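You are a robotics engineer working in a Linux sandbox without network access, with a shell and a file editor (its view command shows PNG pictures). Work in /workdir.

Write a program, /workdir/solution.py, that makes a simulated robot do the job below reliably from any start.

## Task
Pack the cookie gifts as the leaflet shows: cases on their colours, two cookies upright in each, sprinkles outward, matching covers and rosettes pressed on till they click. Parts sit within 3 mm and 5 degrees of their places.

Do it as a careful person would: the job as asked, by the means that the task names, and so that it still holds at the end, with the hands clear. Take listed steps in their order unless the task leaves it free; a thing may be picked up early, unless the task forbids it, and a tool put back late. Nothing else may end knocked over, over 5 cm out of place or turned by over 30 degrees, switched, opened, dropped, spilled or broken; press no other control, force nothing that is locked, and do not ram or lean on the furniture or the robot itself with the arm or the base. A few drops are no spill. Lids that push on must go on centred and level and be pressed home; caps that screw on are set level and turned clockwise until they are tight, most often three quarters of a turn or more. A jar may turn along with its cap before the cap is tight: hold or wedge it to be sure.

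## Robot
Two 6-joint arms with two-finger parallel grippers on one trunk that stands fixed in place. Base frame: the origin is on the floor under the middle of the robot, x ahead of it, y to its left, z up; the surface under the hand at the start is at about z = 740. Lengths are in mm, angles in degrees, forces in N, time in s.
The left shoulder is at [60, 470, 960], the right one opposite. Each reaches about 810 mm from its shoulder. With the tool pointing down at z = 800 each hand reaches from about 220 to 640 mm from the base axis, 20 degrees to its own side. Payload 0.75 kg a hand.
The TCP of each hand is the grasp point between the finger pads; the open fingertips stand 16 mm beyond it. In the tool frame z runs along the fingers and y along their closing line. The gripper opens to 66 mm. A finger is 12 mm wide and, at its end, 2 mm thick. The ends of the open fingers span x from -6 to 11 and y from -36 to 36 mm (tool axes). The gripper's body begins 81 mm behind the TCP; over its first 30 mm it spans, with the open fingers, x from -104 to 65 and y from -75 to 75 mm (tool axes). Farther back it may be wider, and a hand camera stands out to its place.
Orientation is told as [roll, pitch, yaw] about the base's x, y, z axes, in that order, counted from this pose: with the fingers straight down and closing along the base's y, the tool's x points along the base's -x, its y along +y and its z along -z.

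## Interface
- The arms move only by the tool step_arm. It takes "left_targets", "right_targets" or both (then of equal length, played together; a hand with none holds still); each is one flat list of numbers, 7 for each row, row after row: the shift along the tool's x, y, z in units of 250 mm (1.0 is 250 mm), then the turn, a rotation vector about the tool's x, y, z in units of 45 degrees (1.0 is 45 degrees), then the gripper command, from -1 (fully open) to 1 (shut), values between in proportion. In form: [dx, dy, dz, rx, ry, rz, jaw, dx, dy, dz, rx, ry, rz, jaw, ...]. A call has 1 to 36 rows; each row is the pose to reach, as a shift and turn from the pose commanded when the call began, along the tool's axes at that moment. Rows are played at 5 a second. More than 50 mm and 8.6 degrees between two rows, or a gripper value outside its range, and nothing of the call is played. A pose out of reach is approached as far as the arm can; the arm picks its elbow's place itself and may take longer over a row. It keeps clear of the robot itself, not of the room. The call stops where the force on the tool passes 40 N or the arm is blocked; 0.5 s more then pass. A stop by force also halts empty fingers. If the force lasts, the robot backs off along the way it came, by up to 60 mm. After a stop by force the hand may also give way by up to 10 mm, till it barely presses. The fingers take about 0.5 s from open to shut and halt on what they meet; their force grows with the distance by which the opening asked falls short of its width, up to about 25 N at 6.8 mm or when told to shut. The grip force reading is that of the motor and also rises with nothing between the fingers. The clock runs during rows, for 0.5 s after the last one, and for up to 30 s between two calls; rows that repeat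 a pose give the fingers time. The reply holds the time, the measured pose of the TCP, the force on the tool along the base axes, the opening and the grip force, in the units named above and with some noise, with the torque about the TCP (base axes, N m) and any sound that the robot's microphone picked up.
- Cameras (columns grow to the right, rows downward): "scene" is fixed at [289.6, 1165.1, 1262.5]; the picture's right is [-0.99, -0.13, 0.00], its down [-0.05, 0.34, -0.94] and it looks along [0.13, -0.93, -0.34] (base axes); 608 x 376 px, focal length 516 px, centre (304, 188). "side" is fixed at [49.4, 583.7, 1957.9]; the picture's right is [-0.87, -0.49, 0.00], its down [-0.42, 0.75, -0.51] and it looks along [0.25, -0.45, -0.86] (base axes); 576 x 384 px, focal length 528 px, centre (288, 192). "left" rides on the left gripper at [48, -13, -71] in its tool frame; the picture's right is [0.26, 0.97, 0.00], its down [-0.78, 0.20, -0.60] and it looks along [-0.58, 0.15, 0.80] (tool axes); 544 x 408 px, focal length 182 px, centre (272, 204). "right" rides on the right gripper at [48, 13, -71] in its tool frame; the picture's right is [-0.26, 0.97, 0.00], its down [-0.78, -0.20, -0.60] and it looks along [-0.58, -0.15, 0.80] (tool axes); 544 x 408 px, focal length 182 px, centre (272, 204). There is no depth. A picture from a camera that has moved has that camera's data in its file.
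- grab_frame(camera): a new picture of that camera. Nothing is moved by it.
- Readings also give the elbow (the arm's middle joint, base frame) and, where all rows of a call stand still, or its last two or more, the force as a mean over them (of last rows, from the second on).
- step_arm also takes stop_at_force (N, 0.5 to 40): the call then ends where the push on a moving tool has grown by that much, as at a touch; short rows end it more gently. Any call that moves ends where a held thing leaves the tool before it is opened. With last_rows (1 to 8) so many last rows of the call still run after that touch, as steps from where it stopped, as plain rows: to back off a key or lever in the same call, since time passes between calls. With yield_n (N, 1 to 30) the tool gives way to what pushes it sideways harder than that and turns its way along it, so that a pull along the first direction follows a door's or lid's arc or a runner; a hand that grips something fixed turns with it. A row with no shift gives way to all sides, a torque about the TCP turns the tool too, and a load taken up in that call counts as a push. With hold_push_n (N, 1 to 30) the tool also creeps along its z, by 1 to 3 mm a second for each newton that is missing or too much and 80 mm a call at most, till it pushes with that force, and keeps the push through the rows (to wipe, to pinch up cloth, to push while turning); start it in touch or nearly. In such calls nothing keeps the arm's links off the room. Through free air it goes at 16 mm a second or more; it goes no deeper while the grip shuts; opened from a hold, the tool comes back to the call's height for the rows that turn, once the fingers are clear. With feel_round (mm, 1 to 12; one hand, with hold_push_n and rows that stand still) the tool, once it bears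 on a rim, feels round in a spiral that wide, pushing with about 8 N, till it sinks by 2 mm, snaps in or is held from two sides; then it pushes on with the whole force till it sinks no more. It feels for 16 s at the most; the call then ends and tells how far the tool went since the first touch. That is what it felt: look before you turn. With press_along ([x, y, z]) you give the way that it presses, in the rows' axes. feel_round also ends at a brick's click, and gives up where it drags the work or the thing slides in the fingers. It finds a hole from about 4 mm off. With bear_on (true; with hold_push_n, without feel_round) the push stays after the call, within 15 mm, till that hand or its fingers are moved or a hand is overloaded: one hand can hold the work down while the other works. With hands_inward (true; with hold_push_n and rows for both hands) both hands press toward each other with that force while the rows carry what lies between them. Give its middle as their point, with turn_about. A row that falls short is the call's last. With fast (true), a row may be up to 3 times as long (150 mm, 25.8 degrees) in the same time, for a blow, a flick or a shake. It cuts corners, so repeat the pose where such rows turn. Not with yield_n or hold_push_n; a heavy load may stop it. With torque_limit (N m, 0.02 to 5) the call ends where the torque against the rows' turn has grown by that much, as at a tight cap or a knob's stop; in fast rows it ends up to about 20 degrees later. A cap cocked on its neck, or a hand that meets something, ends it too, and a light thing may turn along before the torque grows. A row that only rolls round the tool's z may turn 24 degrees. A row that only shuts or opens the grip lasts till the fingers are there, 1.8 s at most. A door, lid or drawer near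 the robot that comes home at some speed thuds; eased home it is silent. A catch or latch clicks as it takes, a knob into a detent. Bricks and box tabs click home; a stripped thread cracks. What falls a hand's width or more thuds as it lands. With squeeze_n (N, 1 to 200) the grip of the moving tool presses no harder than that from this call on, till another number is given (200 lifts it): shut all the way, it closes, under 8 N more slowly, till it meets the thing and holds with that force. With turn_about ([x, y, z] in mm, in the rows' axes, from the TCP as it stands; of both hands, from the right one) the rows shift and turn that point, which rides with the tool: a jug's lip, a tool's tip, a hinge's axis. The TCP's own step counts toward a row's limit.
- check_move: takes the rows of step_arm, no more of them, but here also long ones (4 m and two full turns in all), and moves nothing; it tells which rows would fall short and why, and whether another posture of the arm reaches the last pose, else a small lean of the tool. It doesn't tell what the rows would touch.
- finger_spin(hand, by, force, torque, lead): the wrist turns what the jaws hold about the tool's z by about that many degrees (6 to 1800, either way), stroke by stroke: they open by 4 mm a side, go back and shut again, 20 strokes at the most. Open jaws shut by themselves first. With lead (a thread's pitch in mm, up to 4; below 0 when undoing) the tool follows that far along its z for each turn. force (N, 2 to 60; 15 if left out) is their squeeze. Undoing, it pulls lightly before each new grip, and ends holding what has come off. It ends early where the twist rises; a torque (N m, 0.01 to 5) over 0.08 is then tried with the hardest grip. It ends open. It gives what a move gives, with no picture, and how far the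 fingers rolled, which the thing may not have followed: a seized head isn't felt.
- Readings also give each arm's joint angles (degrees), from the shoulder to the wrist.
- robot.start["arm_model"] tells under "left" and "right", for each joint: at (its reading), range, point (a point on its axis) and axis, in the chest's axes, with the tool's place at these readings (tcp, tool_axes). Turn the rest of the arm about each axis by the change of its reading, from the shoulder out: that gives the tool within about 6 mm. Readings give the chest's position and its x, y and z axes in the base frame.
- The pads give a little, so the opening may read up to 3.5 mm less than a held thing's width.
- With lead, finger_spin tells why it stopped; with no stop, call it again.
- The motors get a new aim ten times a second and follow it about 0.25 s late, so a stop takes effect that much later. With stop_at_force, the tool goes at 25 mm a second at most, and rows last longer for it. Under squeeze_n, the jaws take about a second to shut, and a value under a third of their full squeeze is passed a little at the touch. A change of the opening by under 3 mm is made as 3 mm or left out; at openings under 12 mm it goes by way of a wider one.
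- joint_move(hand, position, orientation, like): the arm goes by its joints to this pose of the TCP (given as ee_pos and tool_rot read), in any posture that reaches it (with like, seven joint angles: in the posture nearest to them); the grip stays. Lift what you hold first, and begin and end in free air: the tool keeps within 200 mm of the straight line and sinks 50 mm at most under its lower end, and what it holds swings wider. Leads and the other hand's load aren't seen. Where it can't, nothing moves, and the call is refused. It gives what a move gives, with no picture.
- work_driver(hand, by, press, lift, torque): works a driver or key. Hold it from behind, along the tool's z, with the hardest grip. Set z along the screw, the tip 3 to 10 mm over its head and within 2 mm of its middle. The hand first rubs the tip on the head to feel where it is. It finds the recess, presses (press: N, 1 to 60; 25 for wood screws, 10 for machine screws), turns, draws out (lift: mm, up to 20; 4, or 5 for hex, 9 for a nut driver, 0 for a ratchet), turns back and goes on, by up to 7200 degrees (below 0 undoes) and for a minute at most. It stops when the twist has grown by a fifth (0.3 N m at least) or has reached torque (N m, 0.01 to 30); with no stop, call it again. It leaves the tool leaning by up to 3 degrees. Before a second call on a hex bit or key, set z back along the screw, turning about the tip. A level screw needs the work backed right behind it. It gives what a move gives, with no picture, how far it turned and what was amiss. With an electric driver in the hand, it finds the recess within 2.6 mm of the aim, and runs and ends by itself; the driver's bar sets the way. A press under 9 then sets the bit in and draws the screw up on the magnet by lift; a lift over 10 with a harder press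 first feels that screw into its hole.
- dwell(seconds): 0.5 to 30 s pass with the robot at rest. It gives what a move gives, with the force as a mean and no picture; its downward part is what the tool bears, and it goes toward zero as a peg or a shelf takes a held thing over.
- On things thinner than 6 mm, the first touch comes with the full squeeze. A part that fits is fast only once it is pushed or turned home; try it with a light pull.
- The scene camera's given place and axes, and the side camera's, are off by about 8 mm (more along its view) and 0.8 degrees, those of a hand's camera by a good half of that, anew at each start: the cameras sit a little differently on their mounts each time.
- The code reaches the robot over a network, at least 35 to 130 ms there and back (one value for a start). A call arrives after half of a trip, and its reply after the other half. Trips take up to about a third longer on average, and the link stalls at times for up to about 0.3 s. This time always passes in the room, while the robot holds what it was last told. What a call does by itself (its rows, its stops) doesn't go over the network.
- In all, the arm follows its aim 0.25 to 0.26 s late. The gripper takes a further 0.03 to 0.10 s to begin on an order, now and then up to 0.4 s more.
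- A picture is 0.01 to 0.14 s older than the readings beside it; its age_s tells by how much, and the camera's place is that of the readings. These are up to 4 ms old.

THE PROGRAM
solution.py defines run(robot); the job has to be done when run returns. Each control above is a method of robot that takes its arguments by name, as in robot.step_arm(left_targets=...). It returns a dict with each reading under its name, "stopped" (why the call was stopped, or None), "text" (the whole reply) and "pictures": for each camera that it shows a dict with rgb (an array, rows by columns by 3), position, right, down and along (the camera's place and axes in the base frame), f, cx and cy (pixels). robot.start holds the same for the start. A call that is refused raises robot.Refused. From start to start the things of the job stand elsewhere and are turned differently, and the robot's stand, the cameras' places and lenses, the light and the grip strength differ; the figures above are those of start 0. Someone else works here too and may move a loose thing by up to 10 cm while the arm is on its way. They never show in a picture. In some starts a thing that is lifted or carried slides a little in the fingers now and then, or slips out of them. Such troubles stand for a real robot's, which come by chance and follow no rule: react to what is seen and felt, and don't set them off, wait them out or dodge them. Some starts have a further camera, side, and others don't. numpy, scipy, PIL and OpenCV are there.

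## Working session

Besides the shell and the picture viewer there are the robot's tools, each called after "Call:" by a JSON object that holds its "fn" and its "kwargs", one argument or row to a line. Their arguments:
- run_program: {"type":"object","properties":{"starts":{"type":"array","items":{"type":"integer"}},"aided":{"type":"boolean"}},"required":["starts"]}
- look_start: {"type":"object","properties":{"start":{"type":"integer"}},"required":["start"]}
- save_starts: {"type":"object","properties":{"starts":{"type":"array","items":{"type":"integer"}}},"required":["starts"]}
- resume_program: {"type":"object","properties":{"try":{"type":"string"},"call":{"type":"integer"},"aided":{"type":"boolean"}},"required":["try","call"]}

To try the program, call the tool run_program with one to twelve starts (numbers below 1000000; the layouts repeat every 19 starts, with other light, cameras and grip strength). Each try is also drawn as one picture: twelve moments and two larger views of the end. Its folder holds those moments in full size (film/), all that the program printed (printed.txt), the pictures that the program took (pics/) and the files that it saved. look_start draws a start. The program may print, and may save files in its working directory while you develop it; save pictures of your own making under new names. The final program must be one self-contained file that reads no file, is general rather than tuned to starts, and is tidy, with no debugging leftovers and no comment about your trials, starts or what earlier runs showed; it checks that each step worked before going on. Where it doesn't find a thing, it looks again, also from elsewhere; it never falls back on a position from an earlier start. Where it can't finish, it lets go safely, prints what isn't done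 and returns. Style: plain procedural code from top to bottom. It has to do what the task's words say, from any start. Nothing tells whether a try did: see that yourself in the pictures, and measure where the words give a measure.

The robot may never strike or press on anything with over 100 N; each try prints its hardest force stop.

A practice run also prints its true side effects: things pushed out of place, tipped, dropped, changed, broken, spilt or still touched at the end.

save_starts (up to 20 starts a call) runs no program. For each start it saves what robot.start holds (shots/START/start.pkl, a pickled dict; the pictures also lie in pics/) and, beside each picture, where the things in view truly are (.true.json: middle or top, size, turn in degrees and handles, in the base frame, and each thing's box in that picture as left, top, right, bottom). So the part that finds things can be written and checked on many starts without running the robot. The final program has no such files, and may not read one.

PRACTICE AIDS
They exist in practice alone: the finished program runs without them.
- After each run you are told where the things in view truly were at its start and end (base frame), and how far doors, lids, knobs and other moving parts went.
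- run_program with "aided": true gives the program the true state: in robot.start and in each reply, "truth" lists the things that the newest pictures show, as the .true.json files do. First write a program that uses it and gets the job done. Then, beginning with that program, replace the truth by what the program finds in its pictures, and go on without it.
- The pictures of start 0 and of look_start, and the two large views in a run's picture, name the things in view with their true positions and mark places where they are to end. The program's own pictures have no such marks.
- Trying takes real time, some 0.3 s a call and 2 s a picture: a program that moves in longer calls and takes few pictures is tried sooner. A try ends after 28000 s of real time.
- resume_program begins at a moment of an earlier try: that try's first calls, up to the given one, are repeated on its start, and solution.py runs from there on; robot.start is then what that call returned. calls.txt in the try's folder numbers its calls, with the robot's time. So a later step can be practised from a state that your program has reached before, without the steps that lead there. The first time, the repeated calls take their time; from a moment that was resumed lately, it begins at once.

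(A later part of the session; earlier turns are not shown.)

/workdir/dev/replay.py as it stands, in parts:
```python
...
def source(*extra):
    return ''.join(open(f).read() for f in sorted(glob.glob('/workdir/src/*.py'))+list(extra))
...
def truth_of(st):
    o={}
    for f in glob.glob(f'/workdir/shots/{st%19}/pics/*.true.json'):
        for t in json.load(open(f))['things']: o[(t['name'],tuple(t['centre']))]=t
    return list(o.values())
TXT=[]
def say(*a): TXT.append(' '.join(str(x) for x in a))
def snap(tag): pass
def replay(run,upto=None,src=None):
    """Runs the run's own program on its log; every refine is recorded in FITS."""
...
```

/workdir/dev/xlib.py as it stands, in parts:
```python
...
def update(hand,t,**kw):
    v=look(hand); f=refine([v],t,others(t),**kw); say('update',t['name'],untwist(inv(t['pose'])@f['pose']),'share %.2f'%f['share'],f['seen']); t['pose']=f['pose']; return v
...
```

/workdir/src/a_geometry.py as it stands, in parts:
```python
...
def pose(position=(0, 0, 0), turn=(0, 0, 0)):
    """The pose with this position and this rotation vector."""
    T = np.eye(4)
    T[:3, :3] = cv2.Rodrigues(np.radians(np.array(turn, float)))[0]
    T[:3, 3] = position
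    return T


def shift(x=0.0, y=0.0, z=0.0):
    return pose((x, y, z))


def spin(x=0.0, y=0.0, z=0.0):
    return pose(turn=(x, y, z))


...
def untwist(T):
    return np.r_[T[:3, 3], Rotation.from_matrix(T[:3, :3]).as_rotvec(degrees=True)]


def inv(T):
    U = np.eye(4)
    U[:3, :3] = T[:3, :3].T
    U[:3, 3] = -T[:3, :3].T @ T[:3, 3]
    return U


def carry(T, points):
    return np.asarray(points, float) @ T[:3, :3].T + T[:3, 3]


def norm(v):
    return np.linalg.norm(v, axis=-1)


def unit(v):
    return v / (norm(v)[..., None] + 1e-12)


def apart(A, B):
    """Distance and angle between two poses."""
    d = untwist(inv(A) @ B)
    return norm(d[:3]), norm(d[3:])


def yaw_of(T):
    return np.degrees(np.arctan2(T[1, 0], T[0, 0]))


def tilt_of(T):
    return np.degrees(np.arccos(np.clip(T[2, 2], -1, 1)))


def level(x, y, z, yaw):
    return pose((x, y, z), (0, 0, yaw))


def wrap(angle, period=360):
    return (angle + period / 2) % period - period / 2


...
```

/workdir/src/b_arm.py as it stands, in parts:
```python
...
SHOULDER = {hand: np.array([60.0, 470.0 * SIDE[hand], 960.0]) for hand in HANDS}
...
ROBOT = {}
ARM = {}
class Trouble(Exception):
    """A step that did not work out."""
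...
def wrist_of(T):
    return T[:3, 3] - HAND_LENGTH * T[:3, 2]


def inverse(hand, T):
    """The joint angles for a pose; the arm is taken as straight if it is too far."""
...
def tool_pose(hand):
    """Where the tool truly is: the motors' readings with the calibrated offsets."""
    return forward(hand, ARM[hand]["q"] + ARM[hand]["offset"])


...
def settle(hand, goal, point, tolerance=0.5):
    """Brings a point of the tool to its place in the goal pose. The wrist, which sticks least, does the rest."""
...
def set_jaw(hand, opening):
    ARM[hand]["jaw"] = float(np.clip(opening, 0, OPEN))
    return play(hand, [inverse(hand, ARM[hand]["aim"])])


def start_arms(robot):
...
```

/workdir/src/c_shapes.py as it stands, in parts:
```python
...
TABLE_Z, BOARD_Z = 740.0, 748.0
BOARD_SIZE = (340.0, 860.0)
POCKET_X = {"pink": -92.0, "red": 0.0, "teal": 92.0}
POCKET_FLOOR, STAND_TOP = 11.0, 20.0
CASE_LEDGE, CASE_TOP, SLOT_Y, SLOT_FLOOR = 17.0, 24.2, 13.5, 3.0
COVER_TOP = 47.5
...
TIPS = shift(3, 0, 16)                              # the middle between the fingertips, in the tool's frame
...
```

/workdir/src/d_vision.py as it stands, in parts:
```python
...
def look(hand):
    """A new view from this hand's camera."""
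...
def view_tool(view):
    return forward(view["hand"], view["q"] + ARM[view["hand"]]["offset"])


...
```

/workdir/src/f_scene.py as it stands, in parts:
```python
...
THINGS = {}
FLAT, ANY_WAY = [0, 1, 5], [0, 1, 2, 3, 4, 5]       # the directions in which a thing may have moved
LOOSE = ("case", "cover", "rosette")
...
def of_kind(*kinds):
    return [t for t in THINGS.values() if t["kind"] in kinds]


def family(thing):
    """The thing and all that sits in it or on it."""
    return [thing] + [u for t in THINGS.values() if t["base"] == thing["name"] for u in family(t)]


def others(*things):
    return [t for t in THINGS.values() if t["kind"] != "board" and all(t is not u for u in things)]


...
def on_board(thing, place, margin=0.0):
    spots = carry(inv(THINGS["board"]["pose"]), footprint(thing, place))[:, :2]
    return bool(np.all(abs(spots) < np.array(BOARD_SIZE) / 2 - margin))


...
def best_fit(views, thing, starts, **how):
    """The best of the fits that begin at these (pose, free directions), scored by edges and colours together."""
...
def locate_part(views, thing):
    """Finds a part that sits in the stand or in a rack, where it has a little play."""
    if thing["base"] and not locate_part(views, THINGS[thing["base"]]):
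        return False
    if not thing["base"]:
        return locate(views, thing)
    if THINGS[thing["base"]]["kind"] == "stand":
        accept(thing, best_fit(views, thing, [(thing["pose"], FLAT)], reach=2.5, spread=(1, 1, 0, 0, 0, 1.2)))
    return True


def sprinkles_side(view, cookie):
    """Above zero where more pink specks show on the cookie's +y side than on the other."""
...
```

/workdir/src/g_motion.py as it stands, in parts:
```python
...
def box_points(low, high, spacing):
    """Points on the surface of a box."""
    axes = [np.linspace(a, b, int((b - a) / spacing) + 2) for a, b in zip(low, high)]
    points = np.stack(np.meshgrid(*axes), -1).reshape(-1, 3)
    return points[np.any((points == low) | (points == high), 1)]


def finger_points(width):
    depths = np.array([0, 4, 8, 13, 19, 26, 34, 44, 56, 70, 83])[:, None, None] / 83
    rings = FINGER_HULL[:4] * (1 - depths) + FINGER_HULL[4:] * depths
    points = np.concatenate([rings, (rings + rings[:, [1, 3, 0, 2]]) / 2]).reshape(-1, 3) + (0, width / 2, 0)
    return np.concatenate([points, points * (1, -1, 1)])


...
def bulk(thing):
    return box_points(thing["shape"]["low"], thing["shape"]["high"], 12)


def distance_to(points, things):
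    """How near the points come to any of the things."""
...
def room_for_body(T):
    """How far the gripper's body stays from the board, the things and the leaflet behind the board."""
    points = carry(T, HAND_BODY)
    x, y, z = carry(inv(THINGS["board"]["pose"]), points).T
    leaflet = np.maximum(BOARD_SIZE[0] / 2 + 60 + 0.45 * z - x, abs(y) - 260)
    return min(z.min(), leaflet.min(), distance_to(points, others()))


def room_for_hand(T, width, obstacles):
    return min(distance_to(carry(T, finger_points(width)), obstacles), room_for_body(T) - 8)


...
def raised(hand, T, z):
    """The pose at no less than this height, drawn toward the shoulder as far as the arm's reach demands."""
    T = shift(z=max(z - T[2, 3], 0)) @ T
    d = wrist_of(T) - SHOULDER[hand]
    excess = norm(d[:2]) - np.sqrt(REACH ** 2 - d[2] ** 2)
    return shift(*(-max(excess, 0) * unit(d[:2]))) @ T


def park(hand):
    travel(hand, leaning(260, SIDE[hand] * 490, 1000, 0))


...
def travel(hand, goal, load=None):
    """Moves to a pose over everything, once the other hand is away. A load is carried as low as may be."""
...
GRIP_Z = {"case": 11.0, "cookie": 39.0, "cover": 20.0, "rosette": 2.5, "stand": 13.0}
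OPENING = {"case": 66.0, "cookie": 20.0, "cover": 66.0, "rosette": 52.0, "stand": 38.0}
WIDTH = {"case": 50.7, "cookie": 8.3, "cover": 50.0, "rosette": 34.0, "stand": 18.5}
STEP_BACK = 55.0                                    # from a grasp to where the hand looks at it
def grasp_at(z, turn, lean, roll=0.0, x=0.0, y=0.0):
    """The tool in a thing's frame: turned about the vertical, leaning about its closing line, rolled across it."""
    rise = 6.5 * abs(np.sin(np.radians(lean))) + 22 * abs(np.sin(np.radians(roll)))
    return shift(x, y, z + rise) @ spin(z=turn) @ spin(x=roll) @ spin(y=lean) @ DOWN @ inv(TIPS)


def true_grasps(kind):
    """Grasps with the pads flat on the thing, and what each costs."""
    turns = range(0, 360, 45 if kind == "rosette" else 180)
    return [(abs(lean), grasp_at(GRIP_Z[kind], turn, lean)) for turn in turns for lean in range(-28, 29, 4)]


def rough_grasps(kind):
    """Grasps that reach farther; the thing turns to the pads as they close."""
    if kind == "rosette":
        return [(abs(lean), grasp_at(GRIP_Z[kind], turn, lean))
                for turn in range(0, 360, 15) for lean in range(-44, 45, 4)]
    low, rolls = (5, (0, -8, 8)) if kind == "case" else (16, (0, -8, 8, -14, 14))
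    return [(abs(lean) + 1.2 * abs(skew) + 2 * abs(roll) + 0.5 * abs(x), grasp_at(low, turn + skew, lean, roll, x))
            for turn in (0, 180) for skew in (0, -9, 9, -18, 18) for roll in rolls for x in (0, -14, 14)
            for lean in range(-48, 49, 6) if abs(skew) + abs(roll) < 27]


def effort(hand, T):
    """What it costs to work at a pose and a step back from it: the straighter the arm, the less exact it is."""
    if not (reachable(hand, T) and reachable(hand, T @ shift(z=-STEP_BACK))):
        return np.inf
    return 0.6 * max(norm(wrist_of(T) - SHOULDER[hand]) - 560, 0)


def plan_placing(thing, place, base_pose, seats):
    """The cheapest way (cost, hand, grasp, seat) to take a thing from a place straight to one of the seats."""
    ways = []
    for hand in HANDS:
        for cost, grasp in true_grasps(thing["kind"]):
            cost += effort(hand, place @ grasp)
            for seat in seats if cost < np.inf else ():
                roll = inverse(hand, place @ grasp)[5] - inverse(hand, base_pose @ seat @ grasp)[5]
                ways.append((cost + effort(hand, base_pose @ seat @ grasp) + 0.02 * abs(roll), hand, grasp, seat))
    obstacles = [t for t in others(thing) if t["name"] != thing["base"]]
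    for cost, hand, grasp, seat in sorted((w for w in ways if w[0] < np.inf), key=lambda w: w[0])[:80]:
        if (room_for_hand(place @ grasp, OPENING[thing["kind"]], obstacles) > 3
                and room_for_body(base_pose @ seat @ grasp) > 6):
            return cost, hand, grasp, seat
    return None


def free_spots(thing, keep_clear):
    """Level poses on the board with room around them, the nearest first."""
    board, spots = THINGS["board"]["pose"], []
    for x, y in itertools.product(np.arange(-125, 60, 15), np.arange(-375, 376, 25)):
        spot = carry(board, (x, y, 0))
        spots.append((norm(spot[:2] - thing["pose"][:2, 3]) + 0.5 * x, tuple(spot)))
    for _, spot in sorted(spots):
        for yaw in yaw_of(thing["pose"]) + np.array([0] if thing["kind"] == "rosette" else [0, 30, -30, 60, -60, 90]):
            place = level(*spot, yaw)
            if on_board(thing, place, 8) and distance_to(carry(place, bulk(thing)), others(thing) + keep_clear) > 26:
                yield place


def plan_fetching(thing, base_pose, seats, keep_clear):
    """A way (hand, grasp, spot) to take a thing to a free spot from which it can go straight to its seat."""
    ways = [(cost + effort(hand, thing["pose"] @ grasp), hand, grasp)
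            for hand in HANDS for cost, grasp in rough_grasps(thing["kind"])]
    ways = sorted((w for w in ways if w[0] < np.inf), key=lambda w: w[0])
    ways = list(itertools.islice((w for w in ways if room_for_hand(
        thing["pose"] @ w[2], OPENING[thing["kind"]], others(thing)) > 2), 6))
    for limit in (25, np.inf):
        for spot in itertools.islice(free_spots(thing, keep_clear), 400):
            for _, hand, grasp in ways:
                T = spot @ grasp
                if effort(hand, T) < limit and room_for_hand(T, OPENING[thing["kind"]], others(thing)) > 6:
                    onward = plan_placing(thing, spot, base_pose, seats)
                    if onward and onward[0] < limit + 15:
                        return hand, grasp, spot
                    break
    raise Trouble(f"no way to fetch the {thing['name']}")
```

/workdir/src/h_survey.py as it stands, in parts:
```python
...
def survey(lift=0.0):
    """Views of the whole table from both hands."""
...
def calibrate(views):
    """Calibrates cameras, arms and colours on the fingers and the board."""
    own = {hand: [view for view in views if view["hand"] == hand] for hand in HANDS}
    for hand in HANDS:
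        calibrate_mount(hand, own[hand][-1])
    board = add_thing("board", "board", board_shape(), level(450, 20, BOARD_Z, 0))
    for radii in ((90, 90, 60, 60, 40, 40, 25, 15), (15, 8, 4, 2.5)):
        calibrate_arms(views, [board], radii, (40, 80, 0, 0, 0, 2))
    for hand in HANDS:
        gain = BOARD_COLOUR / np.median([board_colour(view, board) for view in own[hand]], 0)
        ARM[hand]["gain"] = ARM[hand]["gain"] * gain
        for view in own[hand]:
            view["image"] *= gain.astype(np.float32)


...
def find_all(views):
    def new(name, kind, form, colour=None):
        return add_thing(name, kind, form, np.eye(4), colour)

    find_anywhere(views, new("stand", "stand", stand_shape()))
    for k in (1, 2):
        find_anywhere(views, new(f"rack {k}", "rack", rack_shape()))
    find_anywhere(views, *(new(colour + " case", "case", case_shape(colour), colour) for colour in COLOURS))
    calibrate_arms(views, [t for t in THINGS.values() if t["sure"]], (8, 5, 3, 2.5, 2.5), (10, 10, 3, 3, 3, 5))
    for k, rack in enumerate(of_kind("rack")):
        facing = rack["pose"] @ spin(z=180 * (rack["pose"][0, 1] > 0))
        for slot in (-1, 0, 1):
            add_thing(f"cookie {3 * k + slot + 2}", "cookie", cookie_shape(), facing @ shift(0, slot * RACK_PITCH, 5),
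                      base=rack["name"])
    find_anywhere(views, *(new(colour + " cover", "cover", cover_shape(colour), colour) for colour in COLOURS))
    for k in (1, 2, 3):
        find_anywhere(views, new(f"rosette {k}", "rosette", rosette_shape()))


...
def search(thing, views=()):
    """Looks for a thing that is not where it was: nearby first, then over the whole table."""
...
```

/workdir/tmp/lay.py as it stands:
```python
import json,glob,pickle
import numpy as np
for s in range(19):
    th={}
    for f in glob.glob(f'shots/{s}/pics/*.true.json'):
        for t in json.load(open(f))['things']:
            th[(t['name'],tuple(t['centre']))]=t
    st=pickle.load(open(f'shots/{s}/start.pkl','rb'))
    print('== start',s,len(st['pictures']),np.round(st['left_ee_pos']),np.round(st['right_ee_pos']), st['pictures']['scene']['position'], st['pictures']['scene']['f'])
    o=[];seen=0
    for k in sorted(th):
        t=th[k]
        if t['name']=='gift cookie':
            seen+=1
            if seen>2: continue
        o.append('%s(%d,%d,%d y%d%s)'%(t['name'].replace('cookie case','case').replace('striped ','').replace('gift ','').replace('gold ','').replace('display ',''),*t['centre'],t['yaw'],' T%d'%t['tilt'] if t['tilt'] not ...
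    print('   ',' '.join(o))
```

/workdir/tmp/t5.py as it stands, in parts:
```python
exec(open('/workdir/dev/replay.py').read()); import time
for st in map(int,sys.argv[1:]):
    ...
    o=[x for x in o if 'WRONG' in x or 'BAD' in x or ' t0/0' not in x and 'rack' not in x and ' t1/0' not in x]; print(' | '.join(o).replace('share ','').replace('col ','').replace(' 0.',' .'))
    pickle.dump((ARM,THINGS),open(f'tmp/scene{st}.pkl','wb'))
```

```bash
cd /workdir && python - <<'EOF'
p='src/f_scene.py'; s=open(p).read()
s=s.replace('FLAT, ANY_WAY = [0, 1, 5], [0, 1, 2, 3, 4, 5]       # the directions in which a thing may have moved',
            'FLAT, ANY_WAY = [0, 1, 2, 5], [0, 1, 2, 3, 4, 5]    # the directions in which a fit may move a thing')
s=s.replace('spread=(1, 1, 0, 0, 0, 1.2)','spread=(1, 1, 0.05, 0, 0, 1.2)')
open(p,'w').write(s)
p='src/h_survey.py'; s=open(p).read()
s=s.replace('(40, 80, 0, 0, 0, 2)','(40, 80, 0.01, 0, 0, 2)').replace('(10, 10, 3, 3, 3, 5))','(10, 10, 0.01, 3, 3, 5))')
open(p,'w').write(s)
p='src/g_motion.py'; s=open(p).read()
a=s.index('def plan_placing('); b=s.index('def free_spots(')
s=s[:a]+'''def plan_placing(thing, place, targets):
    """The cheapest way (cost, hand, grasp, target) to take a thing from a place straight to one of the targets."""
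    ways = []
    for hand in HANDS:
        for cost, grasp in true_grasps(thing["kind"]):
            cost += effort(hand, place @ grasp)
            for target in targets if cost < np.inf else ():
                roll = inverse(hand, place @ grasp)[5] - inverse(hand, target @ grasp)[5]
                ways.append((cost + effort(hand, target @ grasp) + 0.02 * abs(roll), hand, grasp, target))
    obstacles = [t for t in others(thing) if t["name"] != thing["base"]]
    for cost, hand, grasp, target in sorted((w for w in ways if w[0] < np.inf), key=lambda w: w[0])[:80]:
        if room_for_hand(place @ grasp, OPENING[thing["kind"]], obstacles) > 3 and room_for_body(target @ grasp) > 6:
            return cost, hand, grasp, target
    return np.inf, None, None, None


'''+s[b:]
a=s.index('def plan_fetching(')
s=s[:a]+'''def squared(thing, held):
    """The thing's pose in the tool's frame once it has turned and moved to lie flat between the pads."""
    middle = carry(held, (0, 0, GRIP_Z[thing["kind"]]))
    turn = np.cross(held[:3, 1], (0, np.sign(held[1, 1]), 0)) * (thing["kind"] != "rosette")
    return pose(middle * (1, 0, 1), unit(turn) * np.degrees(np.arcsin(norm(turn)))) @ shift(*-middle) @ held


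def plan_fetching(thing, targets, keep_clear):
    """A way (hand, grasp, spot) to take a thing to a free spot from which it can go straight to a target."""
    opening = OPENING[thing["kind"]]
    ways = [(cost + effort(hand, thing["pose"] @ grasp), hand, grasp)
            for hand in HANDS for cost, grasp in rough_grasps(thing["kind"])]
    ways = sorted((w for w in ways if w[0] < np.inf), key=lambda w: w[0])
    ways = list(itertools.islice((w for w in ways
                                  if room_for_hand(thing["pose"] @ w[2], opening, others(thing)) > 2), 6))
    for limit in (20, 45, 1000):
        for spot in itertools.islice(free_spots(thing, keep_clear), 400):
            for _, hand, grasp in ways:
                T = spot @ inv(squared(thing, inv(grasp)))
                if effort(hand, T) < limit and room_for_hand(T, opening, others(thing)) > 6:
                    if not targets or plan_placing(thing, spot, targets)[0] < limit + 10:
                        return hand, grasp, spot
                    break
    raise Trouble(f"there is no way to fetch the {thing['name']}")
'''
open(p,'w').write(s)
EOF
cat > src/i_handling.py <<'EOF'


# ---------------------------------------------------------------- taking and placing things

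COOKIE_JAW = 6.9                                    # holds a cookie with a quarter of the force that breaks it
# The heights over its seat at which a held thing is lined up by sight, and how near it has to be at the last.
HOVERS = {"case": (40, 13.5), "cookie": (50, 26), "cover": (62, 45, 11.5), "rosette": (45, 9)}
RELEASE = {"case": 66.0, "cookie": 14.0, "cover": 66.0, "rosette": 46.0, "stand": 38.0}


def root_of(thing):
    return root_of(THINGS[thing["base"]]) if thing["base"] else thing


def approach(hand, thing, grasp):
    """Brings the open fingers round a thing, looking at it on the way."""
    planned = thing["pose"]
    if thing["kind"] == "cookie":
        set_jaw(hand, 0)                            # the gripper counts its steps from here
    set_jaw(hand, OPENING[thing["kind"]])
    travel(hand, planned @ grasp @ shift(z=-STEP_BACK))
    for back in (26, 0):
        view = look(hand)
        if not locate_part([view], thing):
            search(root_of(thing), [view])
        far, turned = apart(planned, thing["pose"])
        if far > 12 or turned > 25:
            raise Trouble(f"the {thing['name']} has moved")
        if thing["kind"] == "cookie" and back: sprinkles_side(view, thing)  #dbg
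        goal = thing["pose"] @ grasp @ shift(z=-back)
        if back:
            move(hand, goal, stride=12)
        else:
            e = settle(hand, goal, TIPS[:3, 3], 1.0)
            say('at grasp', e)  #dbg


def close_on(hand, thing):
    set_jaw(hand, COOKIE_JAW if thing["kind"] == "cookie" else 0)
    say('closed', ARM[hand]['width'], ARM[hand]['grip'])  #dbg
    if not holds(hand, thing):
        raise Trouble(f"the fingers missed the {thing['name']}")


def holds(hand, thing):
    width = WIDTH[thing["kind"]]
    return 0.83 * width < ARM[hand]["width"] < width + 4


def find_held(hand, thing):
    """Looks at how the thing sits in the fingers. Returns the view."""
    view = look(hand)
    thing["pose"] = view_tool(view) @ thing["held"]
    free = [0, 1, 2, 3, 5] if thing["kind"] == "cookie" else ANY_WAY
    spread = (3, 0.3, 3, 0.5, 0, 0.5) if thing["kind"] == "cookie" else (3, 1.5, 3, 2, 4, 2)
    fit = best_fit([view], thing, [(thing["pose"], free)], reach=4, spread=spread)
    say('held', untwist(inv(thing['pose'])@fit['pose']).round(1), 'share %.2f col %.2f n %d'%(fit['share'],fit['colour'],fit['seen']), 'w', ARM[hand]['width'])  #dbg
    if not holds(hand, thing):
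        raise Trouble(f"the {thing['name']} is no longer in the fingers")
    thing.update(pose=fit["pose"], held=inv(view_tool(view)) @ fit["pose"])
    return view


def pick(hand, thing, grasp):
    approach(hand, thing, grasp)
    close_on(hand, thing)
    thing.update(held=squared(thing, inv(tool_pose(hand)) @ thing["pose"]), base=None, hand=hand)
    move(hand, raised(hand, tool_pose(hand), tool_pose(hand)[2, 3] + 30), stride=8)
    find_held(hand, thing)


def let_go(hand, thing):
    """Opens the fingers, draws them back and returns a view of the thing."""
    thing["pose"] = tool_pose(hand) @ thing.pop("held")
    set_jaw(hand, RELEASE[thing["kind"]])
    move(hand, tool_pose(hand) @ shift(z=-STEP_BACK), stride=12)
    return look(hand)


def set_down(hand, thing, spot):
    travel(hand, shift(z=18) @ spot @ inv(thing["held"]), thing)
    find_held(hand, thing)
    move(hand, shift(z=-0.5) @ spot @ inv(thing["held"]), stride=5, free=False)
    view = let_go(hand, thing)
    thing.update(pose=level(*thing["pose"][:2, 3], BOARD_Z, yaw_of(thing["pose"])), free=FLAT)
    if not locate([view], thing):
        search(thing, [view])


def fetch(thing, targets, keep_clear):
    hand, grasp, spot = plan_fetching(thing, targets, keep_clear)
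    say('FETCH', thing['name'], hand, 'lean %.0f' % (180 - tilt_of(grasp)), spot[:2, 3], round(yaw_of(spot)))  #dbg
    pick(hand, thing, grasp)
    set_down(hand, thing, spot)


def off_seat(hand, thing, base, seat):
    """How the held thing lies from its seat, both seen in one picture."""
    view = find_held(hand, thing)
    if not locate_part([view], base):
        raise Trouble(f"the {base['name']} is not where it was")
    say('  OFF', untwist(inv(base["pose"] @ seat) @ thing["pose"]).round(1)); truth(thing, base)  #dbg
    return untwist(inv(base["pose"] @ seat) @ thing["pose"])


def line_up(hand, thing, base, seat, height):
    for _ in range(3):
        settle(hand, shift(z=height) @ base["pose"] @ seat @ inv(thing["held"]), thing["held"][:3, 3])
        off = off_seat(hand, thing, base, seat)
        if norm(off[:2]) < 0.7 and abs(off[5]) < 1.2:
            return


def press_home(hand, goal):
    """Presses down ever harder, until the catch clicks."""
    ROBOT["heard"] = ""
    for depth in (1, 4, 7, 10, 13):
        r = move(hand, shift(z=-depth) @ goal, stride=5 if depth < 2 else 25, free=False)
        say('press', depth, r[hand + '_ft_force'], (tool_pose(hand)[:3, 3] - goal[:3, 3]).round(1), ROBOT['heard'])  #dbg
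        if "click" in ROBOT["heard"]:
            return True
    return False


def insert(hand, thing, base, seat):
    """Lowers the held thing into its seat, and checks that it stays there."""
    first, *heights = HOVERS[thing["kind"]]
    travel(hand, shift(z=first) @ base["pose"] @ seat @ inv(thing["held"]), thing)
    off_seat(hand, thing, base, seat)
    for attempt in range(4):
        for height in heights if attempt == 0 else heights[-1:]:
            line_up(hand, thing, base, seat, height)
        goal = base["pose"] @ seat @ inv(thing["held"])
        if thing["kind"] in ("cover", "rosette"):
            home = press_home(hand, goal)
            off_seat(hand, thing, base, seat)
        else:
            move(hand, shift(z=-0.5) @ goal, stride=4, free=False)
            home = off_seat(hand, thing, base, seat)[2] < 3.5
        if home:
            break
        move(hand, shift(z=heights[-1] + 2) @ goal, stride=6, free=False)
    else:
        raise Trouble(f"the {thing['name']} does not go into its place")
    view = let_go(hand, thing)
    locate_part([view], base)
    thing["pose"] = base["pose"] @ seat
    fit = best_fit([view], thing, [(thing["pose"], ANY_WAY)], reach=4, spread=(3, 3, 3, 4, 4, 4))
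    say('PLACED', thing['name'], untwist(inv(thing['pose'])@fit['pose']).round(1), 'share %.2f col %.2f n %d'%(fit['share'],fit['colour'],fit['seen'])); truth(thing, base)  #dbg
    thing.update(base=base["name"], free=FLAT)


def deliver(thing, base, seats):
    """Brings a thing to one of the seats on its base, by way of a free spot if it lies awkwardly."""
    targets = [base["pose"] @ seat for seat in seats]
    cost, hand, grasp, target = plan_placing(thing, thing["pose"], targets)
    if thing["kind"] in LOOSE and (cost > 45 or thing["free"] != FLAT):
        fetch(thing, targets, [])
        cost, hand, grasp, target = plan_placing(thing, thing["pose"], targets)
    if hand is None:
        raise Trouble(f"the {thing['name']} is out of reach")
    say('DELIVER', thing['name'], hand, 'lean %.0f cost %.0f' % (180 - tilt_of(grasp), cost))  #dbg
    seat = inv(base["pose"]) @ target
    pick(hand, thing, grasp)
    insert(hand, thing, base, seat)
EOF
cat > src/j_task.py <<'EOF'


# ---------------------------------------------------------------- drawing the stand within reach of both hands

def stand_route():
    """Poses along which the stand slides to the board's front, past the racks and past as much else as may be."""
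    stand = THINGS["stand"]
    start = np.r_[stand["pose"][:2, 3], yaw_of(stand["pose"])]
    end = np.array([THINGS["board"]["pose"][0, 3] - BOARD_SIZE[0] / 2 + 50, 0, start[2] + wrap(90 - start[2], 180)])
    if norm((end - start)[:2]) < 20 and abs(end[2] - start[2]) < 6:
        return []
    body, routes = box_points((-145, -42, 5), (145, 42, 15), 24), []
    ends = [end] + [end - (0, 0, 180 * np.sign(end[2] - start[2]))] * int(abs(end[2] - start[2]) > 60)
    for end, along, aside, turned in itertools.product(ends, (0, 0.5, 1), (0, -45, 45, -90, 90), (0, 0.5, 1)):
        corner = start + (end - start) * (along, 0, turned) + (0, aside, 0)
        legs = [np.linspace(a, b, int(norm((b - a) * (1, 1, 2.5)) / 15) + 2)
                for a, b in ((start, corner), (corner, end))]
        route = [level(x, y, BOARD_Z, yaw) for x, y, yaw in np.concatenate([legs[0], legs[1][1:]])]
        points = np.concatenate([carry(T, body) for T in route])
        racks = distance_to(points, of_kind("rack"))
        routes.append((len(route) + 5 * max(22 - racks, 0) + 12 * len(in_the_way(route)), len(routes), route))
    return min(routes)[2]


def in_the_way(route):
    points = np.concatenate([carry(T, box_points((-145, -42, 5), (145, 42, 15), 24)) for T in route])
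    return [t for t in of_kind(*LOOSE) if distance_to(points, [t]) < 16]


def slide_stand(route):
    """Takes the stand by a wall between its pockets and slides it along the route as far as one hand can."""
    stand, ways = THINGS["stand"], []
    for hand, x, turn, lean in itertools.product(HANDS, (-46, 46), (-90, 90), range(-30, 31, 5)):
        grasp = grasp_at(GRIP_Z["stand"], turn, lean, x=x)
        costs = np.array([effort(hand, T @ grasp) for T in route] + [np.inf])
        count = int(np.argmax(costs > 18))
        ways.append((abs(lean) + costs[:count].max(initial=0) - 100 * count, len(ways), hand, grasp, count))
    for _, _, hand, grasp, count in sorted(ways):
        if count > 1 and all(room_for_body(T @ grasp) > 8 for T in route[:count]):
            say('SLIDE', hand, 'lean %.0f' % (180 - tilt_of(grasp)), count, len(route))  #dbg
            approach(hand, stand, grasp)
            close_on(hand, stand)
            stand["held"] = inv(grasp)
            move(hand, *[T @ grasp for T in route[1:count]], stride=20, free=False)
            view = let_go(hand, stand)
            stand["pose"] = level(*stand["pose"][:2, 3], BOARD_Z, yaw_of(stand["pose"]))
            return locate([view], stand) or search(stand, [view])
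    raise Trouble("the stand is out of reach")


def bring_stand():
    for _ in range(12):
        route = stand_route()
        if not route:
            return
        blocking = in_the_way(route)
        say('ROUTE', len(route), [t['name'] for t in blocking])  #dbg
        if blocking:
            thing = min(blocking, key=lambda t: t["pose"][0, 3])
            targets = [route[-1] @ seat for seat in case_seats(thing["colour"])] if thing["kind"] == "case" else []
            fetch(thing, targets, [dict(THINGS["stand"], pose=T) for T in route])
        else:
            slide_stand(route)
    raise Trouble("the stand does not come near")


# ---------------------------------------------------------------- the job

def case_seats(colour):
    return [shift(POCKET_X[colour], 0, POCKET_FLOOR) @ spin(z=turn) for turn in (0, 180)]


def put_case(colour):
    deliver(THINGS[colour + " case"], THINGS["stand"], case_seats(colour))


def put_cookie(colour):
    """Takes the cookie that is easiest to reach to an empty slot, its sprinkles toward the case's wall."""
    case = THINGS[colour + " case"]
    seats = [spin(z=turn) @ shift(0, SLOT_Y, SLOT_FLOOR) for turn in (0, 180)]
    seats = [s for s in seats if all(apart(case["pose"] @ s, t["pose"])[0] > 10 for t in family(case))]
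    targets = [case["pose"] @ seat for seat in seats]
    spare = [t for t in of_kind("cookie") if root_of(t)["kind"] != "stand"]

    def cost(cookie):
        left = len(family(root_of(cookie))) if colour == "red" else 0
        return plan_placing(cookie, cookie["pose"], targets)[0] - 30 * left

    deliver(min(spare, key=cost), case, seats)


def put_cover(colour):
    deliver(THINGS[colour + " cover"], THINGS[colour + " case"], [pose((0, 0, CASE_LEDGE), (0, 0, t)) for t in (0, 180)])


def put_rosette(colour):
    cover = THINGS[colour + " cover"]
    seats = [pose((0, 0, COVER_TOP), (0, 0, turn)) for turn in range(0, 360, 45)]
    targets = [cover["pose"] @ seat for seat in seats]
    spare = [t for t in of_kind("rosette") if not t["base"]]
    deliver(min(spare, key=lambda t: plan_placing(t, t["pose"], targets)[0]), cover, seats)


def steps():
    """The leaflet's steps; the outer gifts go before the one in the middle."""
    order = ("pink", "teal", "red")
    return [(bring_stand,)] + [(step, colour) for step in (put_case, put_cookie, put_cookie, put_cover, put_rosette)
                               for colour in order]


def work(first=0, last=99):  #dbg
    for k, (step, *colour) in list(enumerate(steps()))[first:last]:
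        say('=====', k, step.__name__, *colour); snap(k)  #dbg
        for attempt in range(3):
            try:
                step(*colour)
                break
            except Trouble as trouble:
                say('TROUBLE', trouble); print(k, trouble)  #dbg
                if any("held" in t for t in THINGS.values()):
                    return
        else:
            return


def run(robot):
    start_arms(robot)
    views = survey()
    calibrate(views)
    find_all(views)
    work()
    for hand in HANDS:
        park(hand)
EOF
cat >> dev/rec.py <<'EOF'
def truth(thing, base):
    if not ROBOT.get('truth'): return
    def one(t):
        ts=[u for u in ROBOT['truth'] if t['kind'] in u['name'].split()[-1] and (t['colour'] or '') in u['name']]
        return min(ts,key=lambda u:norm(np.array(u['centre'][:2])-t['pose'][:2,3])) if ts else None
    a,b=one(thing),one(base)
    if a and b: say('     true', carry(inv(level(*b['centre'],b['yaw'])),a['centre']).round(1), 'yaw %.1f tilt %s'%(wrap(a['yaw']-b['yaw'],180),a['tilt']))
EOF
echo "def truth(*a): pass" >> dev/replay.py
cat > tmp/t6.py <<'EOF'
exec(open('/workdir/dev/replay.py').read()); import time
for st in map(int,sys.argv[1:]):
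    exec(source()); TXT.clear(); a,t=pickle.load(open(f'tmp/scene{st}.pkl','rb')); ARM.update(a); THINGS.update(t)
    for t in THINGS.values():
        if t['free']==[0,1,5]: t['free']=FLAT
    def pick(hand,thing,grasp): thing.update(held=squared(thing,inv(grasp)),base=None)
    def set_down(hand,thing,spot): thing.pop('held'); thing.update(pose=spot,free=FLAT)
    def insert(hand,thing,base,seat): thing.pop('held'); thing.update(pose=base['pose']@seat,base=base['name'])
    def approach(*a): pass
    def close_on(*a): pass
    def move(hand,*g,**k): THINGS['stand']['pose']=g[-1]@THINGS['stand']['held']
    def let_go(h,t): t.pop('held')
    def locate(*a): return True
    t0=time.time(); work(); print('==',st,'%.0f s'%(time.time()-t0),' | '.join(x for x in TXT if '=====' not in x).replace('DELIVER ','').replace('lean ','L').replace(' cost ','/').replace('left','l').replace('right','r').replace('cookie','ck').replace('rosette','ros'))
EOF
(python tmp/t6.py 0 1 2 3 4 > tmp/o1.txt 2>&1 & python tmp/t6.py 5 6 7 8 9 > tmp/o2.txt 2>&1; wait); cat tmp/o1.txt tmp/o2.txt | sed 's/  */ /g' | cut -c1-900
```

```text
0 there is no way to fetch the red case
0 there is no way to fetch the red case
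0 there is no way to fetch the red case
== 0 23 s ROUTE 12 ['pink case', 'red case', 'teal case'] | FETCH pink case r L0 [ 426.09 -376.09] 86 | ROUTE 12 ['red case', 'teal case'] | FETCH teal case l L0 [418.98 324.03] -59 | ROUTE 12 ['red case'] | TROUBLE there is no way to fetch the red case | ROUTE 12 ['red case'] | TROUBLE there is no way to fetch the red case | ROUTE 12 ['red case'] | TROUBLE there is no way to fetch the red case
== 1 6 s ROUTE 20 ['pink case', 'red case', 'teal case'] | FETCH pink case r L0 [ 339.81 -222.89] 77 | ROUTE 20 ['red case', 'teal case'] | FETCH red case l L0 [359.72 276.94] 10 | ROUTE 20 ['teal case'] | FETCH teal case l L0 [346.19 427.08] -86 | ROUTE 20 [] | SLIDE l L5 20 20 | pink case r L0/0 | teal case l L0/1 | red case l L0/1 | ck 3 r L0/0 | ck 6 l L0/1 | ck 2 r L0/0 | ck 1 r L4/7 | ck 4 l L0/3 | ck 5 l L0/4 | pink cover r L0/1 | teal cover r L20/26 | red cover r L12/14 | ros 2 l L20/22 | ros 1 l L0/0 | FETCH ros 3 l L28 [526.43 450.31] 15 | ros 3 l L0/0
== 2 7 s ROUTE 18 ['pink case', 'teal case'] | FETCH pink case r L0 [ 338.56 -294.71] -2 | ROUTE 18 ['teal case'] | FETCH teal case r L0 [ 429.94 -443.87] -16 | ROUTE 18 [] | SLIDE r L0 18 18 | pink case r L20/23 | teal case r L0/1 | FETCH red case r L42 [516.02 -18.06] 59 | red case r L24/25 | ck 6 l L0/0 | ck 3 r L0/1 | ck 5 l L0/0 | ck 4 l L4/9 | ck 1 r L0/3 | ck 2 r L0/3 | FETCH pink cover r L0 [ 430.17 -468.87] 87 | pink cover r L20/23 | teal cover r L0/0 | FETCH red cover r L18 [ 519.94 -443.04] 11 | red cover r L0/0 | ros 3 l L0/0 | ros 2 l L20/21 | ros 1 l L0/0
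== 3 4 s ROUTE 16 ['teal case'] | FETCH teal case l L0 [404.1 258.29] 21 | ROUTE 16 [] | SLIDE r L0 16 16 | pink case r L20/25 | teal case l L20/26 | FETCH red case l L42 [510.34 -41.28] -91 | red case r L24/25 | ck 3 l L0/0 | ck 6 r L0/1 | ck 2 l L0/0 | ck 1 l L0/7 | ck 4 r L0/3 | ck 5 r L0/4 | FETCH pink cover r L0 [ 436.99 -441.58] 85 | pink cover r L24/26 | teal cover r L0/1 | FETCH red cover r L24 [ 526.78 -391.21] 4 | red cover r L0/1 | ros 2 l L0/0 | ros 1 l L20/23 | FETCH ros 3 l L36 [524.1 258.78] 21 | ros 3 l L0/0
== 4 7 s ROUTE 19 ['pink case', 'red case', 'teal case'] | FETCH pink case r L0 [ 496.19 -239.69] 179 | ROUTE 19 ['red case', 'teal case'] | FETCH red case l L0 [370.48 283.97] -17 | ROUTE 19 ['teal case'] | FETCH teal case l L0 [369.39 383.96] 35 | ROUTE 19 [] | SLIDE l L10 19 19 | pink case r L0/1 | teal case l L0/2 | red case l L0/1 | ck 6 r L0/0 | ck 3 l L0/1 | ck 5 r L0/0 | ck 4 r L8/12 | ck 1 l L0/3 | ck 2 l L0/4 | pink cover r L0/1 | teal cover r L20/25 | FETCH red cover r L23 [ 526.73 -289.36] -59 | red cover r L0/1 | ros 3 l L20/23 | ros 2 l L0/0 | ros 1 l L0/3
12 there is no way to fetch the red cover
12 there is no way to fetch the red cover
12 there is no way to fetch the red cover
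== 5 10 s ROUTE 11 ['pink case', 'teal case'] | FETCH teal case r L0 [ 355.56 -217.41] -22 | ROUTE 11 ['pink case'] | FETCH pink case r L25 [ 416.09 -367.2 ] -72 | ROUTE 11 [] | SLIDE r L10 11 11 | pink case r L20/24 | teal case r L0/2 | red case l L0/0 | ck 3 l L0/0 | ck 6 r L0/0 | ck 2 l L0/1 | ck 1 l L0/3 | ck 4 r L0/3 | ck 5 r L0/4 | FETCH pink cover r L0 [ 431.17 -392.15] -1 | pink cover r L20/25 | teal cover r L0/1 | TROUBLE there is no way to fetch the red cover | TROUBLE there is no way to fetch the red cover | TROUBLE there is no way to fetch the red cover
== 6 2 s ROUTE 11 [] | SLIDE r L10 11 11 | pink case r L20/25 | FETCH teal case l L31 [525.48 76.25] 159 | teal case l L24/25 | red case l L0/1 | ck 6 l L0/0 | ck 3 r L0/1 | ck 5 l L0/1 | ck 4 l L0/3 | ck 1 r L0/3 | ck 2 r L0/5 | pink cover r L24/26 | FETCH teal cover r L0 [ 352.58 -401.38] 83 | teal cover r L0/1 | red cover r L12/16 | ros 2 l L0/0 | ros 3 l L20/23 | ros 1 l L12/12
0 there is no way to fetch the teal case
0 there is no way to fetch the teal case
0 there is no way to fetch the teal case
== 7 24 s ROUTE 17 ['pink case', 'red case', 'teal case'] | FETCH red case l L0 [446.51 413.36] 4 | ROUTE 17 ['pink case', 'teal case'] | FETCH pink case r L0 [ 350.1 -210.68] 167 | ROUTE 17 ['teal case'] | TROUBLE there is no way to fetch the teal case | ROUTE 17 ['teal case'] | TROUBLE there is no way to fetch the teal case | ROUTE 17 ['teal case'] | TROUBLE there is no way to fetch the teal case
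== 8 4 s ROUTE 11 ['red case', 'teal case'] | FETCH red case l L0 [357. 203.39] 7 | ROUTE 11 ['teal case'] | FETCH teal case r L0 [ 367.43 -296.73] 28 | ROUTE 11 [] | SLIDE r L10 11 11 | pink case r L20/25 | teal case r L0/1 | red case l L0/2 | ck 6 l L0/0 | ck 3 r L0/0 | ck 5 l L0/1 | ck 4 l L0/3 | ck 1 r L0/3 | ck 2 r L0/4 | pink cover r L20/24 | teal cover r L0/1 | red cover r L0/1 | ros 3 l L0/0 | ros 1 l L20/22 | ros 2 l L0/0
== 9 8 s ROUTE 16 ['pink case', 'red case', 'teal case'] | FETCH red case l L0 [291.51 206.46] 2 | ROUTE 16 ['pink case', 'teal case'] | FETCH teal case r L0 [ 291.76 -343.54] -67 | ROUTE 16 ['pink case'] | FETCH pink case r L0 [ 306.81 -443.53] 24 | ROUTE 16 [] | SLIDE r L0 16 16 | pink case r L0/0 | teal case r L12/18 | red case l L0/2 | ck 3 r L0/1 | ck 6 l L0/0 | ck 5 l L0/1 | ck 1 r L0/3 | ck 4 l L0/3 | ck 2 r L0/3 | FETCH pink cover r L8 [ 396.81 -443.49] -88 | pink cover r L0/1 | teal cover r L16/16 | FETCH red cover r L14 [ 471.8 -418.46] -71 | red cover r L0/2 | ros 2 l L16/16 | ros 3 l L0/0 | ros 1 l L0/0
```

```bash
cd /workdir && python - <<'EOF'
p='src/j_task.py'; s=open(p).read()
a=s.index('def stand_route('); b=s.index('def slide_stand(')
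s=s[:a]+'''def crowding(route, thing):
    """By how much the stand, along this route, comes nearer to a thing than is safe."""
    body = box_points((-145, -42, 5), (145, 42, 15), 24)
    safe = min(18, distance_to(carry(route[0], body), [thing]) - 3)
    return max(safe - distance_to(np.concatenate([carry(T, body) for T in route]), [thing]), 0)


def stand_route():
    """Poses along which the stand slides to the board's front, past the racks and past as much else as may be."""
    stand, routes = THINGS["stand"], []
    start = np.r_[stand["pose"][:2, 3], yaw_of(stand["pose"])]
    end = np.array([THINGS["board"]["pose"][0, 3] - BOARD_SIZE[0] / 2 + 50, 0, start[2] + wrap(90 - start[2], 180)])
    if norm((end - start)[:2]) < 20 and abs(end[2] - start[2]) < 6:
        return []
    ends = [end] + [end - (0, 0, 180 * np.sign(end[2] - start[2]))] * int(abs(end[2] - start[2]) > 60)
    for end, along, aside, turned in itertools.product(ends, (0, 0.5, 1), (0, -45, 45, -90, 90), (0, 0.5, 1)):
        corner = start + (end - start) * (along, 0, turned) + (0, aside, 0)
        legs = [np.linspace(a, b, int(norm((b - a) * (1, 1, 2.5)) / 15) + 2)
                for a, b in ((start, corner), (corner, end))]
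        route = [level(x, y, BOARD_Z, yaw) for x, y, yaw in np.concatenate([legs[0], legs[1][1:]])]
        cost = len(route) + 10 * sum(crowding(route, t) for t in of_kind("rack"))
        routes.append((cost + 15 * sum(crowding(route, t) > 0 for t in of_kind(*LOOSE)), len(routes), route))
    return min(routes)[2]


'''+s[b:]
s=s.replace('blocking = in_the_way(route)','blocking = [t for t in of_kind(*LOOSE) if crowding(route, t) > 0]')
open(p,'w').write(s)
EOF
(python tmp/t6.py 0 > tmp/o1.txt 2>&1 & python tmp/t6.py 7 > tmp/o2.txt 2>&1; wait); cat tmp/o1.txt tmp/o2.txt | sed 's/  */ /g' | cut -c1-500
cat > tmp/t7.py <<'EOF'
exec(open('/workdir/dev/replay.py').read()); import time
st=int(sys.argv[1]); exec(source()); a,t=pickle.load(open(f'tmp/scene{st}.pkl','rb')); ARM.update(a); THINGS.update(t)
th=THINGS[sys.argv[2]]; print(th['pose'][:3,3],yaw_of(th['pose']),tilt_of(th['pose']))
ways = [(cost + effort(hand, th["pose"] @ grasp), hand, grasp) for hand in HANDS for cost, grasp in rough_grasps(th["kind"])]
ways = sorted((w for w in ways if w[0] < np.inf), key=lambda w: w[0]); print(len(ways))
for c,h,g in ways[:8]:
    T=th['pose']@g; pts=carry(T,HAND_BODY); x,y,z=carry(inv(THINGS['board']['pose']),pts).T
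    print(round(c),h,'lean',round(180-tilt_of(g)),'wd',round(norm(wrist_of(T)-SHOULDER[h])),'fing',round(distance_to(carry(T,finger_points(66)),others(th))),'z',round(z.min()),'leaf',round(np.maximum(230+0.45*z-x,abs(y)-260).min()),'oth',round(distance_to(pts,others())), [ (o['name'],round(distance_to(pts,[o]))) for o in others() if distance_to(pts,[o])<12])
EOF
python tmp/t7.py 5 'red cover'
```

```text
== 0 5 s ROUTE 12 ['pink case', 'teal case'] | FETCH pink case r L0 [ 426.09 -376.09] 86 | ROUTE 12 ['teal case'] | FETCH teal case l L0 [418.98 324.03] -59 | ROUTE 12 [] | SLIDE r L5 12 12 | pink case r L20/23 | teal case l L20/23 | red case r L28/35 | ck 3 l L0/0 | ck 6 r L0/0 | ck 2 l L0/1 | ck 1 l L0/3 | ck 4 r L0/3 | ck 5 r L0/4 | pink cover r L24/26 | teal cover r L0/1 | red cover r L0/2 | ros 2 l L0/0 | ros 3 l L20/22 | ros 1 l L0/0
0 there is no way to fetch the teal case
0 there is no way to fetch the teal case
0 there is no way to fetch the teal case
== 7 23 s ROUTE 17 ['pink case', 'red case', 'teal case'] | FETCH red case l L0 [446.51 413.36] 4 | ROUTE 17 ['pink case', 'teal case'] | FETCH pink case r L0 [ 350.1 -210.68] 167 | ROUTE 17 ['teal case'] | TROUBLE there is no way to fetch the teal case | ROUTE 17 ['teal case'] | TROUBLE there is no way to fetch the teal case | ROUTE 17 ['teal case'] | TROUBLE there is no way to fetch the teal case
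[ 664.53 -281.76  745.64] -79.05112866298786 8.581481676686687
0
```

```bash
cd /workdir && python tmp/t7.py 7 'teal case'; python tmp/lay.py | grep -v '^==' | python -c "
import sys,re
for k,l in enumerate(sys.stdin):
    o=[m for m in re.findall(r'([a-z ]+)\((-?\d+),(-?\d+),\d+ y(-?\d+)( T\d+)?\)',l) if 'cookie' not in m[0] and int(m[1])>535 or 'stand' in m[0]]
    print(k,' '.join('%s(%s,%s y%s%s)'%(m[0].strip().replace('rosette','ros'),*m[1:]) for m in o))
"
```

```text
[346.94  99.41 748.  ] 60.225788241099345 0.0
1898
0 left lean 0 wd 468 fing 32 z 79 leaf 275 oth 1000 []
0 left lean 0 wd 470 fing 35 z 79 leaf 297 oth 1000 []
6 left lean 6 wd 477 fing 35 z 72 leaf 285 oth 1000 []
6 left lean 6 wd 460 fing 30 z 82 leaf 265 oth 1000 []
6 left lean 6 wd 462 fing 33 z 72 leaf 289 oth 1000 []
6 left lean 6 wd 479 fing 37 z 82 leaf 305 oth 1000 []
7 left lean 0 wd 473 fing 39 z 79 leaf 281 oth 1000 []
7 left lean 0 wd 463 fing 28 z 79 leaf 268 oth 1000 []
0 stand(485,-20 y-90) ros(628,270 y-71) pink cover(592,-382 y-45) red case(583,-55 y-116)
1 stand(544,103 y114) ros(626,346 y20) ros(646,468 y-41 T18) red cover(603,-236 y-16)
2 stand(482,-92 y-89) red case(581,-12 y-91) red cover(656,-437 y-170 T9)
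3 stand(485,-70 y-90) ros(612,265 y-2) ros(682,210 y-115) red case(595,-21 y-31) red cover(648,-362 y-117 T10)
4 stand(533,63 y83) ros(630,444 y-159) red cover(665,-307 y120 T7)
5 stand(485,-20 y-90) ros(631,325 y133) ros(645,262 y-161 T19) pink case(582,-57 y-13) red cover(667,-284 y-80 T10)
6 stand(491,-22 y-89) ros(609,249 y-157) ros(626,337 y-45) red cover(627,-295 y154) teal case(594,76 y69)
7 stand(485,85 y-91) ros(582,430 y-55) red cover(618,-265 y-102)
8 stand(483,-22 y-91) ros(549,299 y-161) ros(619,266 y121) red cover(598,-325 y-75) teal cover(595,-421 y73)
9 stand(450,-97 y93) ros(552,197 y97) red cover(606,-324 y109 T9)
10 stand(426,62 y176) red case(602,-35 y8) red cover(655,-318 y-168 T8)
11 stand(407,99 y170) ros(597,379 y161 T18) red cover(562,-260 y25) teal case(557,227 y131)
12 stand(435,30 y-90) ros(576,334 y180) pink cover(560,-146 y-118) teal cover(602,-313 y122 T9)
13 stand(488,-15 y-90) pink cover(666,-291 y-177 T7) red case(610,136 y129) red cover(645,-378 y141 T10)
14 stand(478,67 y-89) ros(598,366 y113) pink cover(613,-200 y-145)
15 stand(485,-20 y-90) ros(681,305 y-14) red case(577,-13 y91) red cover(663,-368 y-102 T11)
16 stand(491,-14 y-91) ros(561,292 y73) ros(638,288 y-58) red cover(563,-380 y-91) teal cover(650,-335 y136 T8)
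17 stand(481,-8 y-90) red cover(652,-311 y-30 T7) teal case(603,-25 y118)
18 stand(540,18 y-111) pink cover(580,-339 y-173) red case(607,226 y-15)
```

```bash
cd /workdir && python - <<'EOF'
p='src/g_motion.py'; s=open(p).read()
a=s.index('    low, rolls = ('); b=s.index('def effort(')
s=s[:a]+'''    low, most = (5, 8) if kind == "case" else (16, 26)
    return [(abs(lean) + 1.2 * abs(skew) + 2 * abs(roll) + 0.5 * abs(x),
             grasp_at(low, turn + skew, lean, roll, x, 0.08 * roll * np.cos(np.radians(turn))))
            for turn in (0, 180) for skew in (0, -9, 9, -18, 18) for roll in (0, -8, 8, -14, 14, -20, 20, -26, 26)
            for x in (0, -14, 14) for lean in range(-48, 49, 6) if abs(roll) <= most and abs(skew) + abs(roll) < 27]


'''+s[b:]
a=s.index('def free_spots('); b=s.index('def squared(')
s=s[:a]+'''def free_spots(thing, keep_clear):
    """Level poses on the board with some room around them, and how much; the nearest first."""
    board, around, spots = THINGS["board"]["pose"], others(thing) + keep_clear, []
    for x, y in itertools.product(np.arange(-125, 60, 15), np.arange(-400, 401, 20)):
        spot = carry(board, (x, y, 0))
        spots.append((norm(spot[:2] - thing["pose"][:2, 3]) + 0.5 * x, tuple(spot)))
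    for _, spot in sorted(spots):
        if distance_to(np.add([spot], (0, 0, 8)), around) > 30:
            for turn in (0,) if thing["kind"] == "rosette" else (0, 30, -30, 60, -60, 90):
                place = level(*spot, yaw_of(thing["pose"]) + turn)
                if on_board(thing, place, 3):
                    yield place, distance_to(carry(place, bulk(thing)), around)


'''+s[b:]
a=s.index('    opening = OPENING[thing["kind"]]\n    ways')
s=s[:a]+'''    opening, ways = OPENING[thing["kind"]], []
    for hand in HANDS:
        costs = [(cost + effort(hand, thing["pose"] @ grasp), grasp) for cost, grasp in rough_grasps(thing["kind"])]
        grasps = (way for way in sorted(costs, key=lambda way: way[0])
                  if way[0] < np.inf and room_for_hand(thing["pose"] @ way[1], opening, others(thing)) > 2)
        ways += [(cost, hand, grasp) for cost, grasp in itertools.islice(grasps, 4)]
    ways.sort(key=lambda way: way[0])
    spots = list(free_spots(thing, keep_clear))
    for limit, gap in ((20, 26), (35, 20), (50, 12), (1000, 12)):
        for spot in (place for place, room in spots if room > gap):
            for cost, hand, grasp in ways:
                T = spot @ inv(squared(thing, inv(grasp)))
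                if cost - ways[0][0] + effort(hand, T) < limit and room_for_hand(T, opening, others(thing)) > 5:
                    if not targets or plan_placing(thing, spot, targets)[0] < limit + 10:
                        return hand, grasp, spot
                    break
    raise Trouble(f"there is no way to fetch the {thing['name']}")
'''
open(p,'w').write(s)
EOF
python - <<'EOF'
exec(open('/workdir/dev/replay.py').read()); exec(source())
for st in range(10):
    a,t=pickle.load(open(f'/workdir/tmp/scene{st}.pkl','rb')); r=[u['pose'][:2,3] for u in t.values() if u['kind']=='rack']; print(st,(t['board']['pose'][:2,3]-np.mean(r,0)).round(), end=' ')
g=grasp_at(16,0,0,26,0,.08*26); print(carry(g,[(3,33,16),(3,-33,16),(3,33,0),(3,-33,0)]))
print([u for u in truth_of(5) if 'red striped' in u['name']])
EOF
```

```text
0 [-30.   1.] 1 [-30.   0.] 2 [-30.  -1.] 3 [-30.   0.] 4 [-30.  -1.] 5 [-29.  -1.] 6 [-29.  -1.] 7 [-30.   1.] 8 [-30.   0.] 9 [-30.   0.] [[  0.    31.74  40.11]
 [  0.   -27.58  11.18]
 [ -0.    24.73  54.49]
 [ -0.   -34.59  25.56]]
[{'name': 'red striped cover', 'centre': [667.0, -284.0, 770.0], 'size': [71.0, 51.0, 52.0], 'yaw': -80.0, 'tilt': 10, 'foot_top_z': [740.0, 800.0]}]
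```

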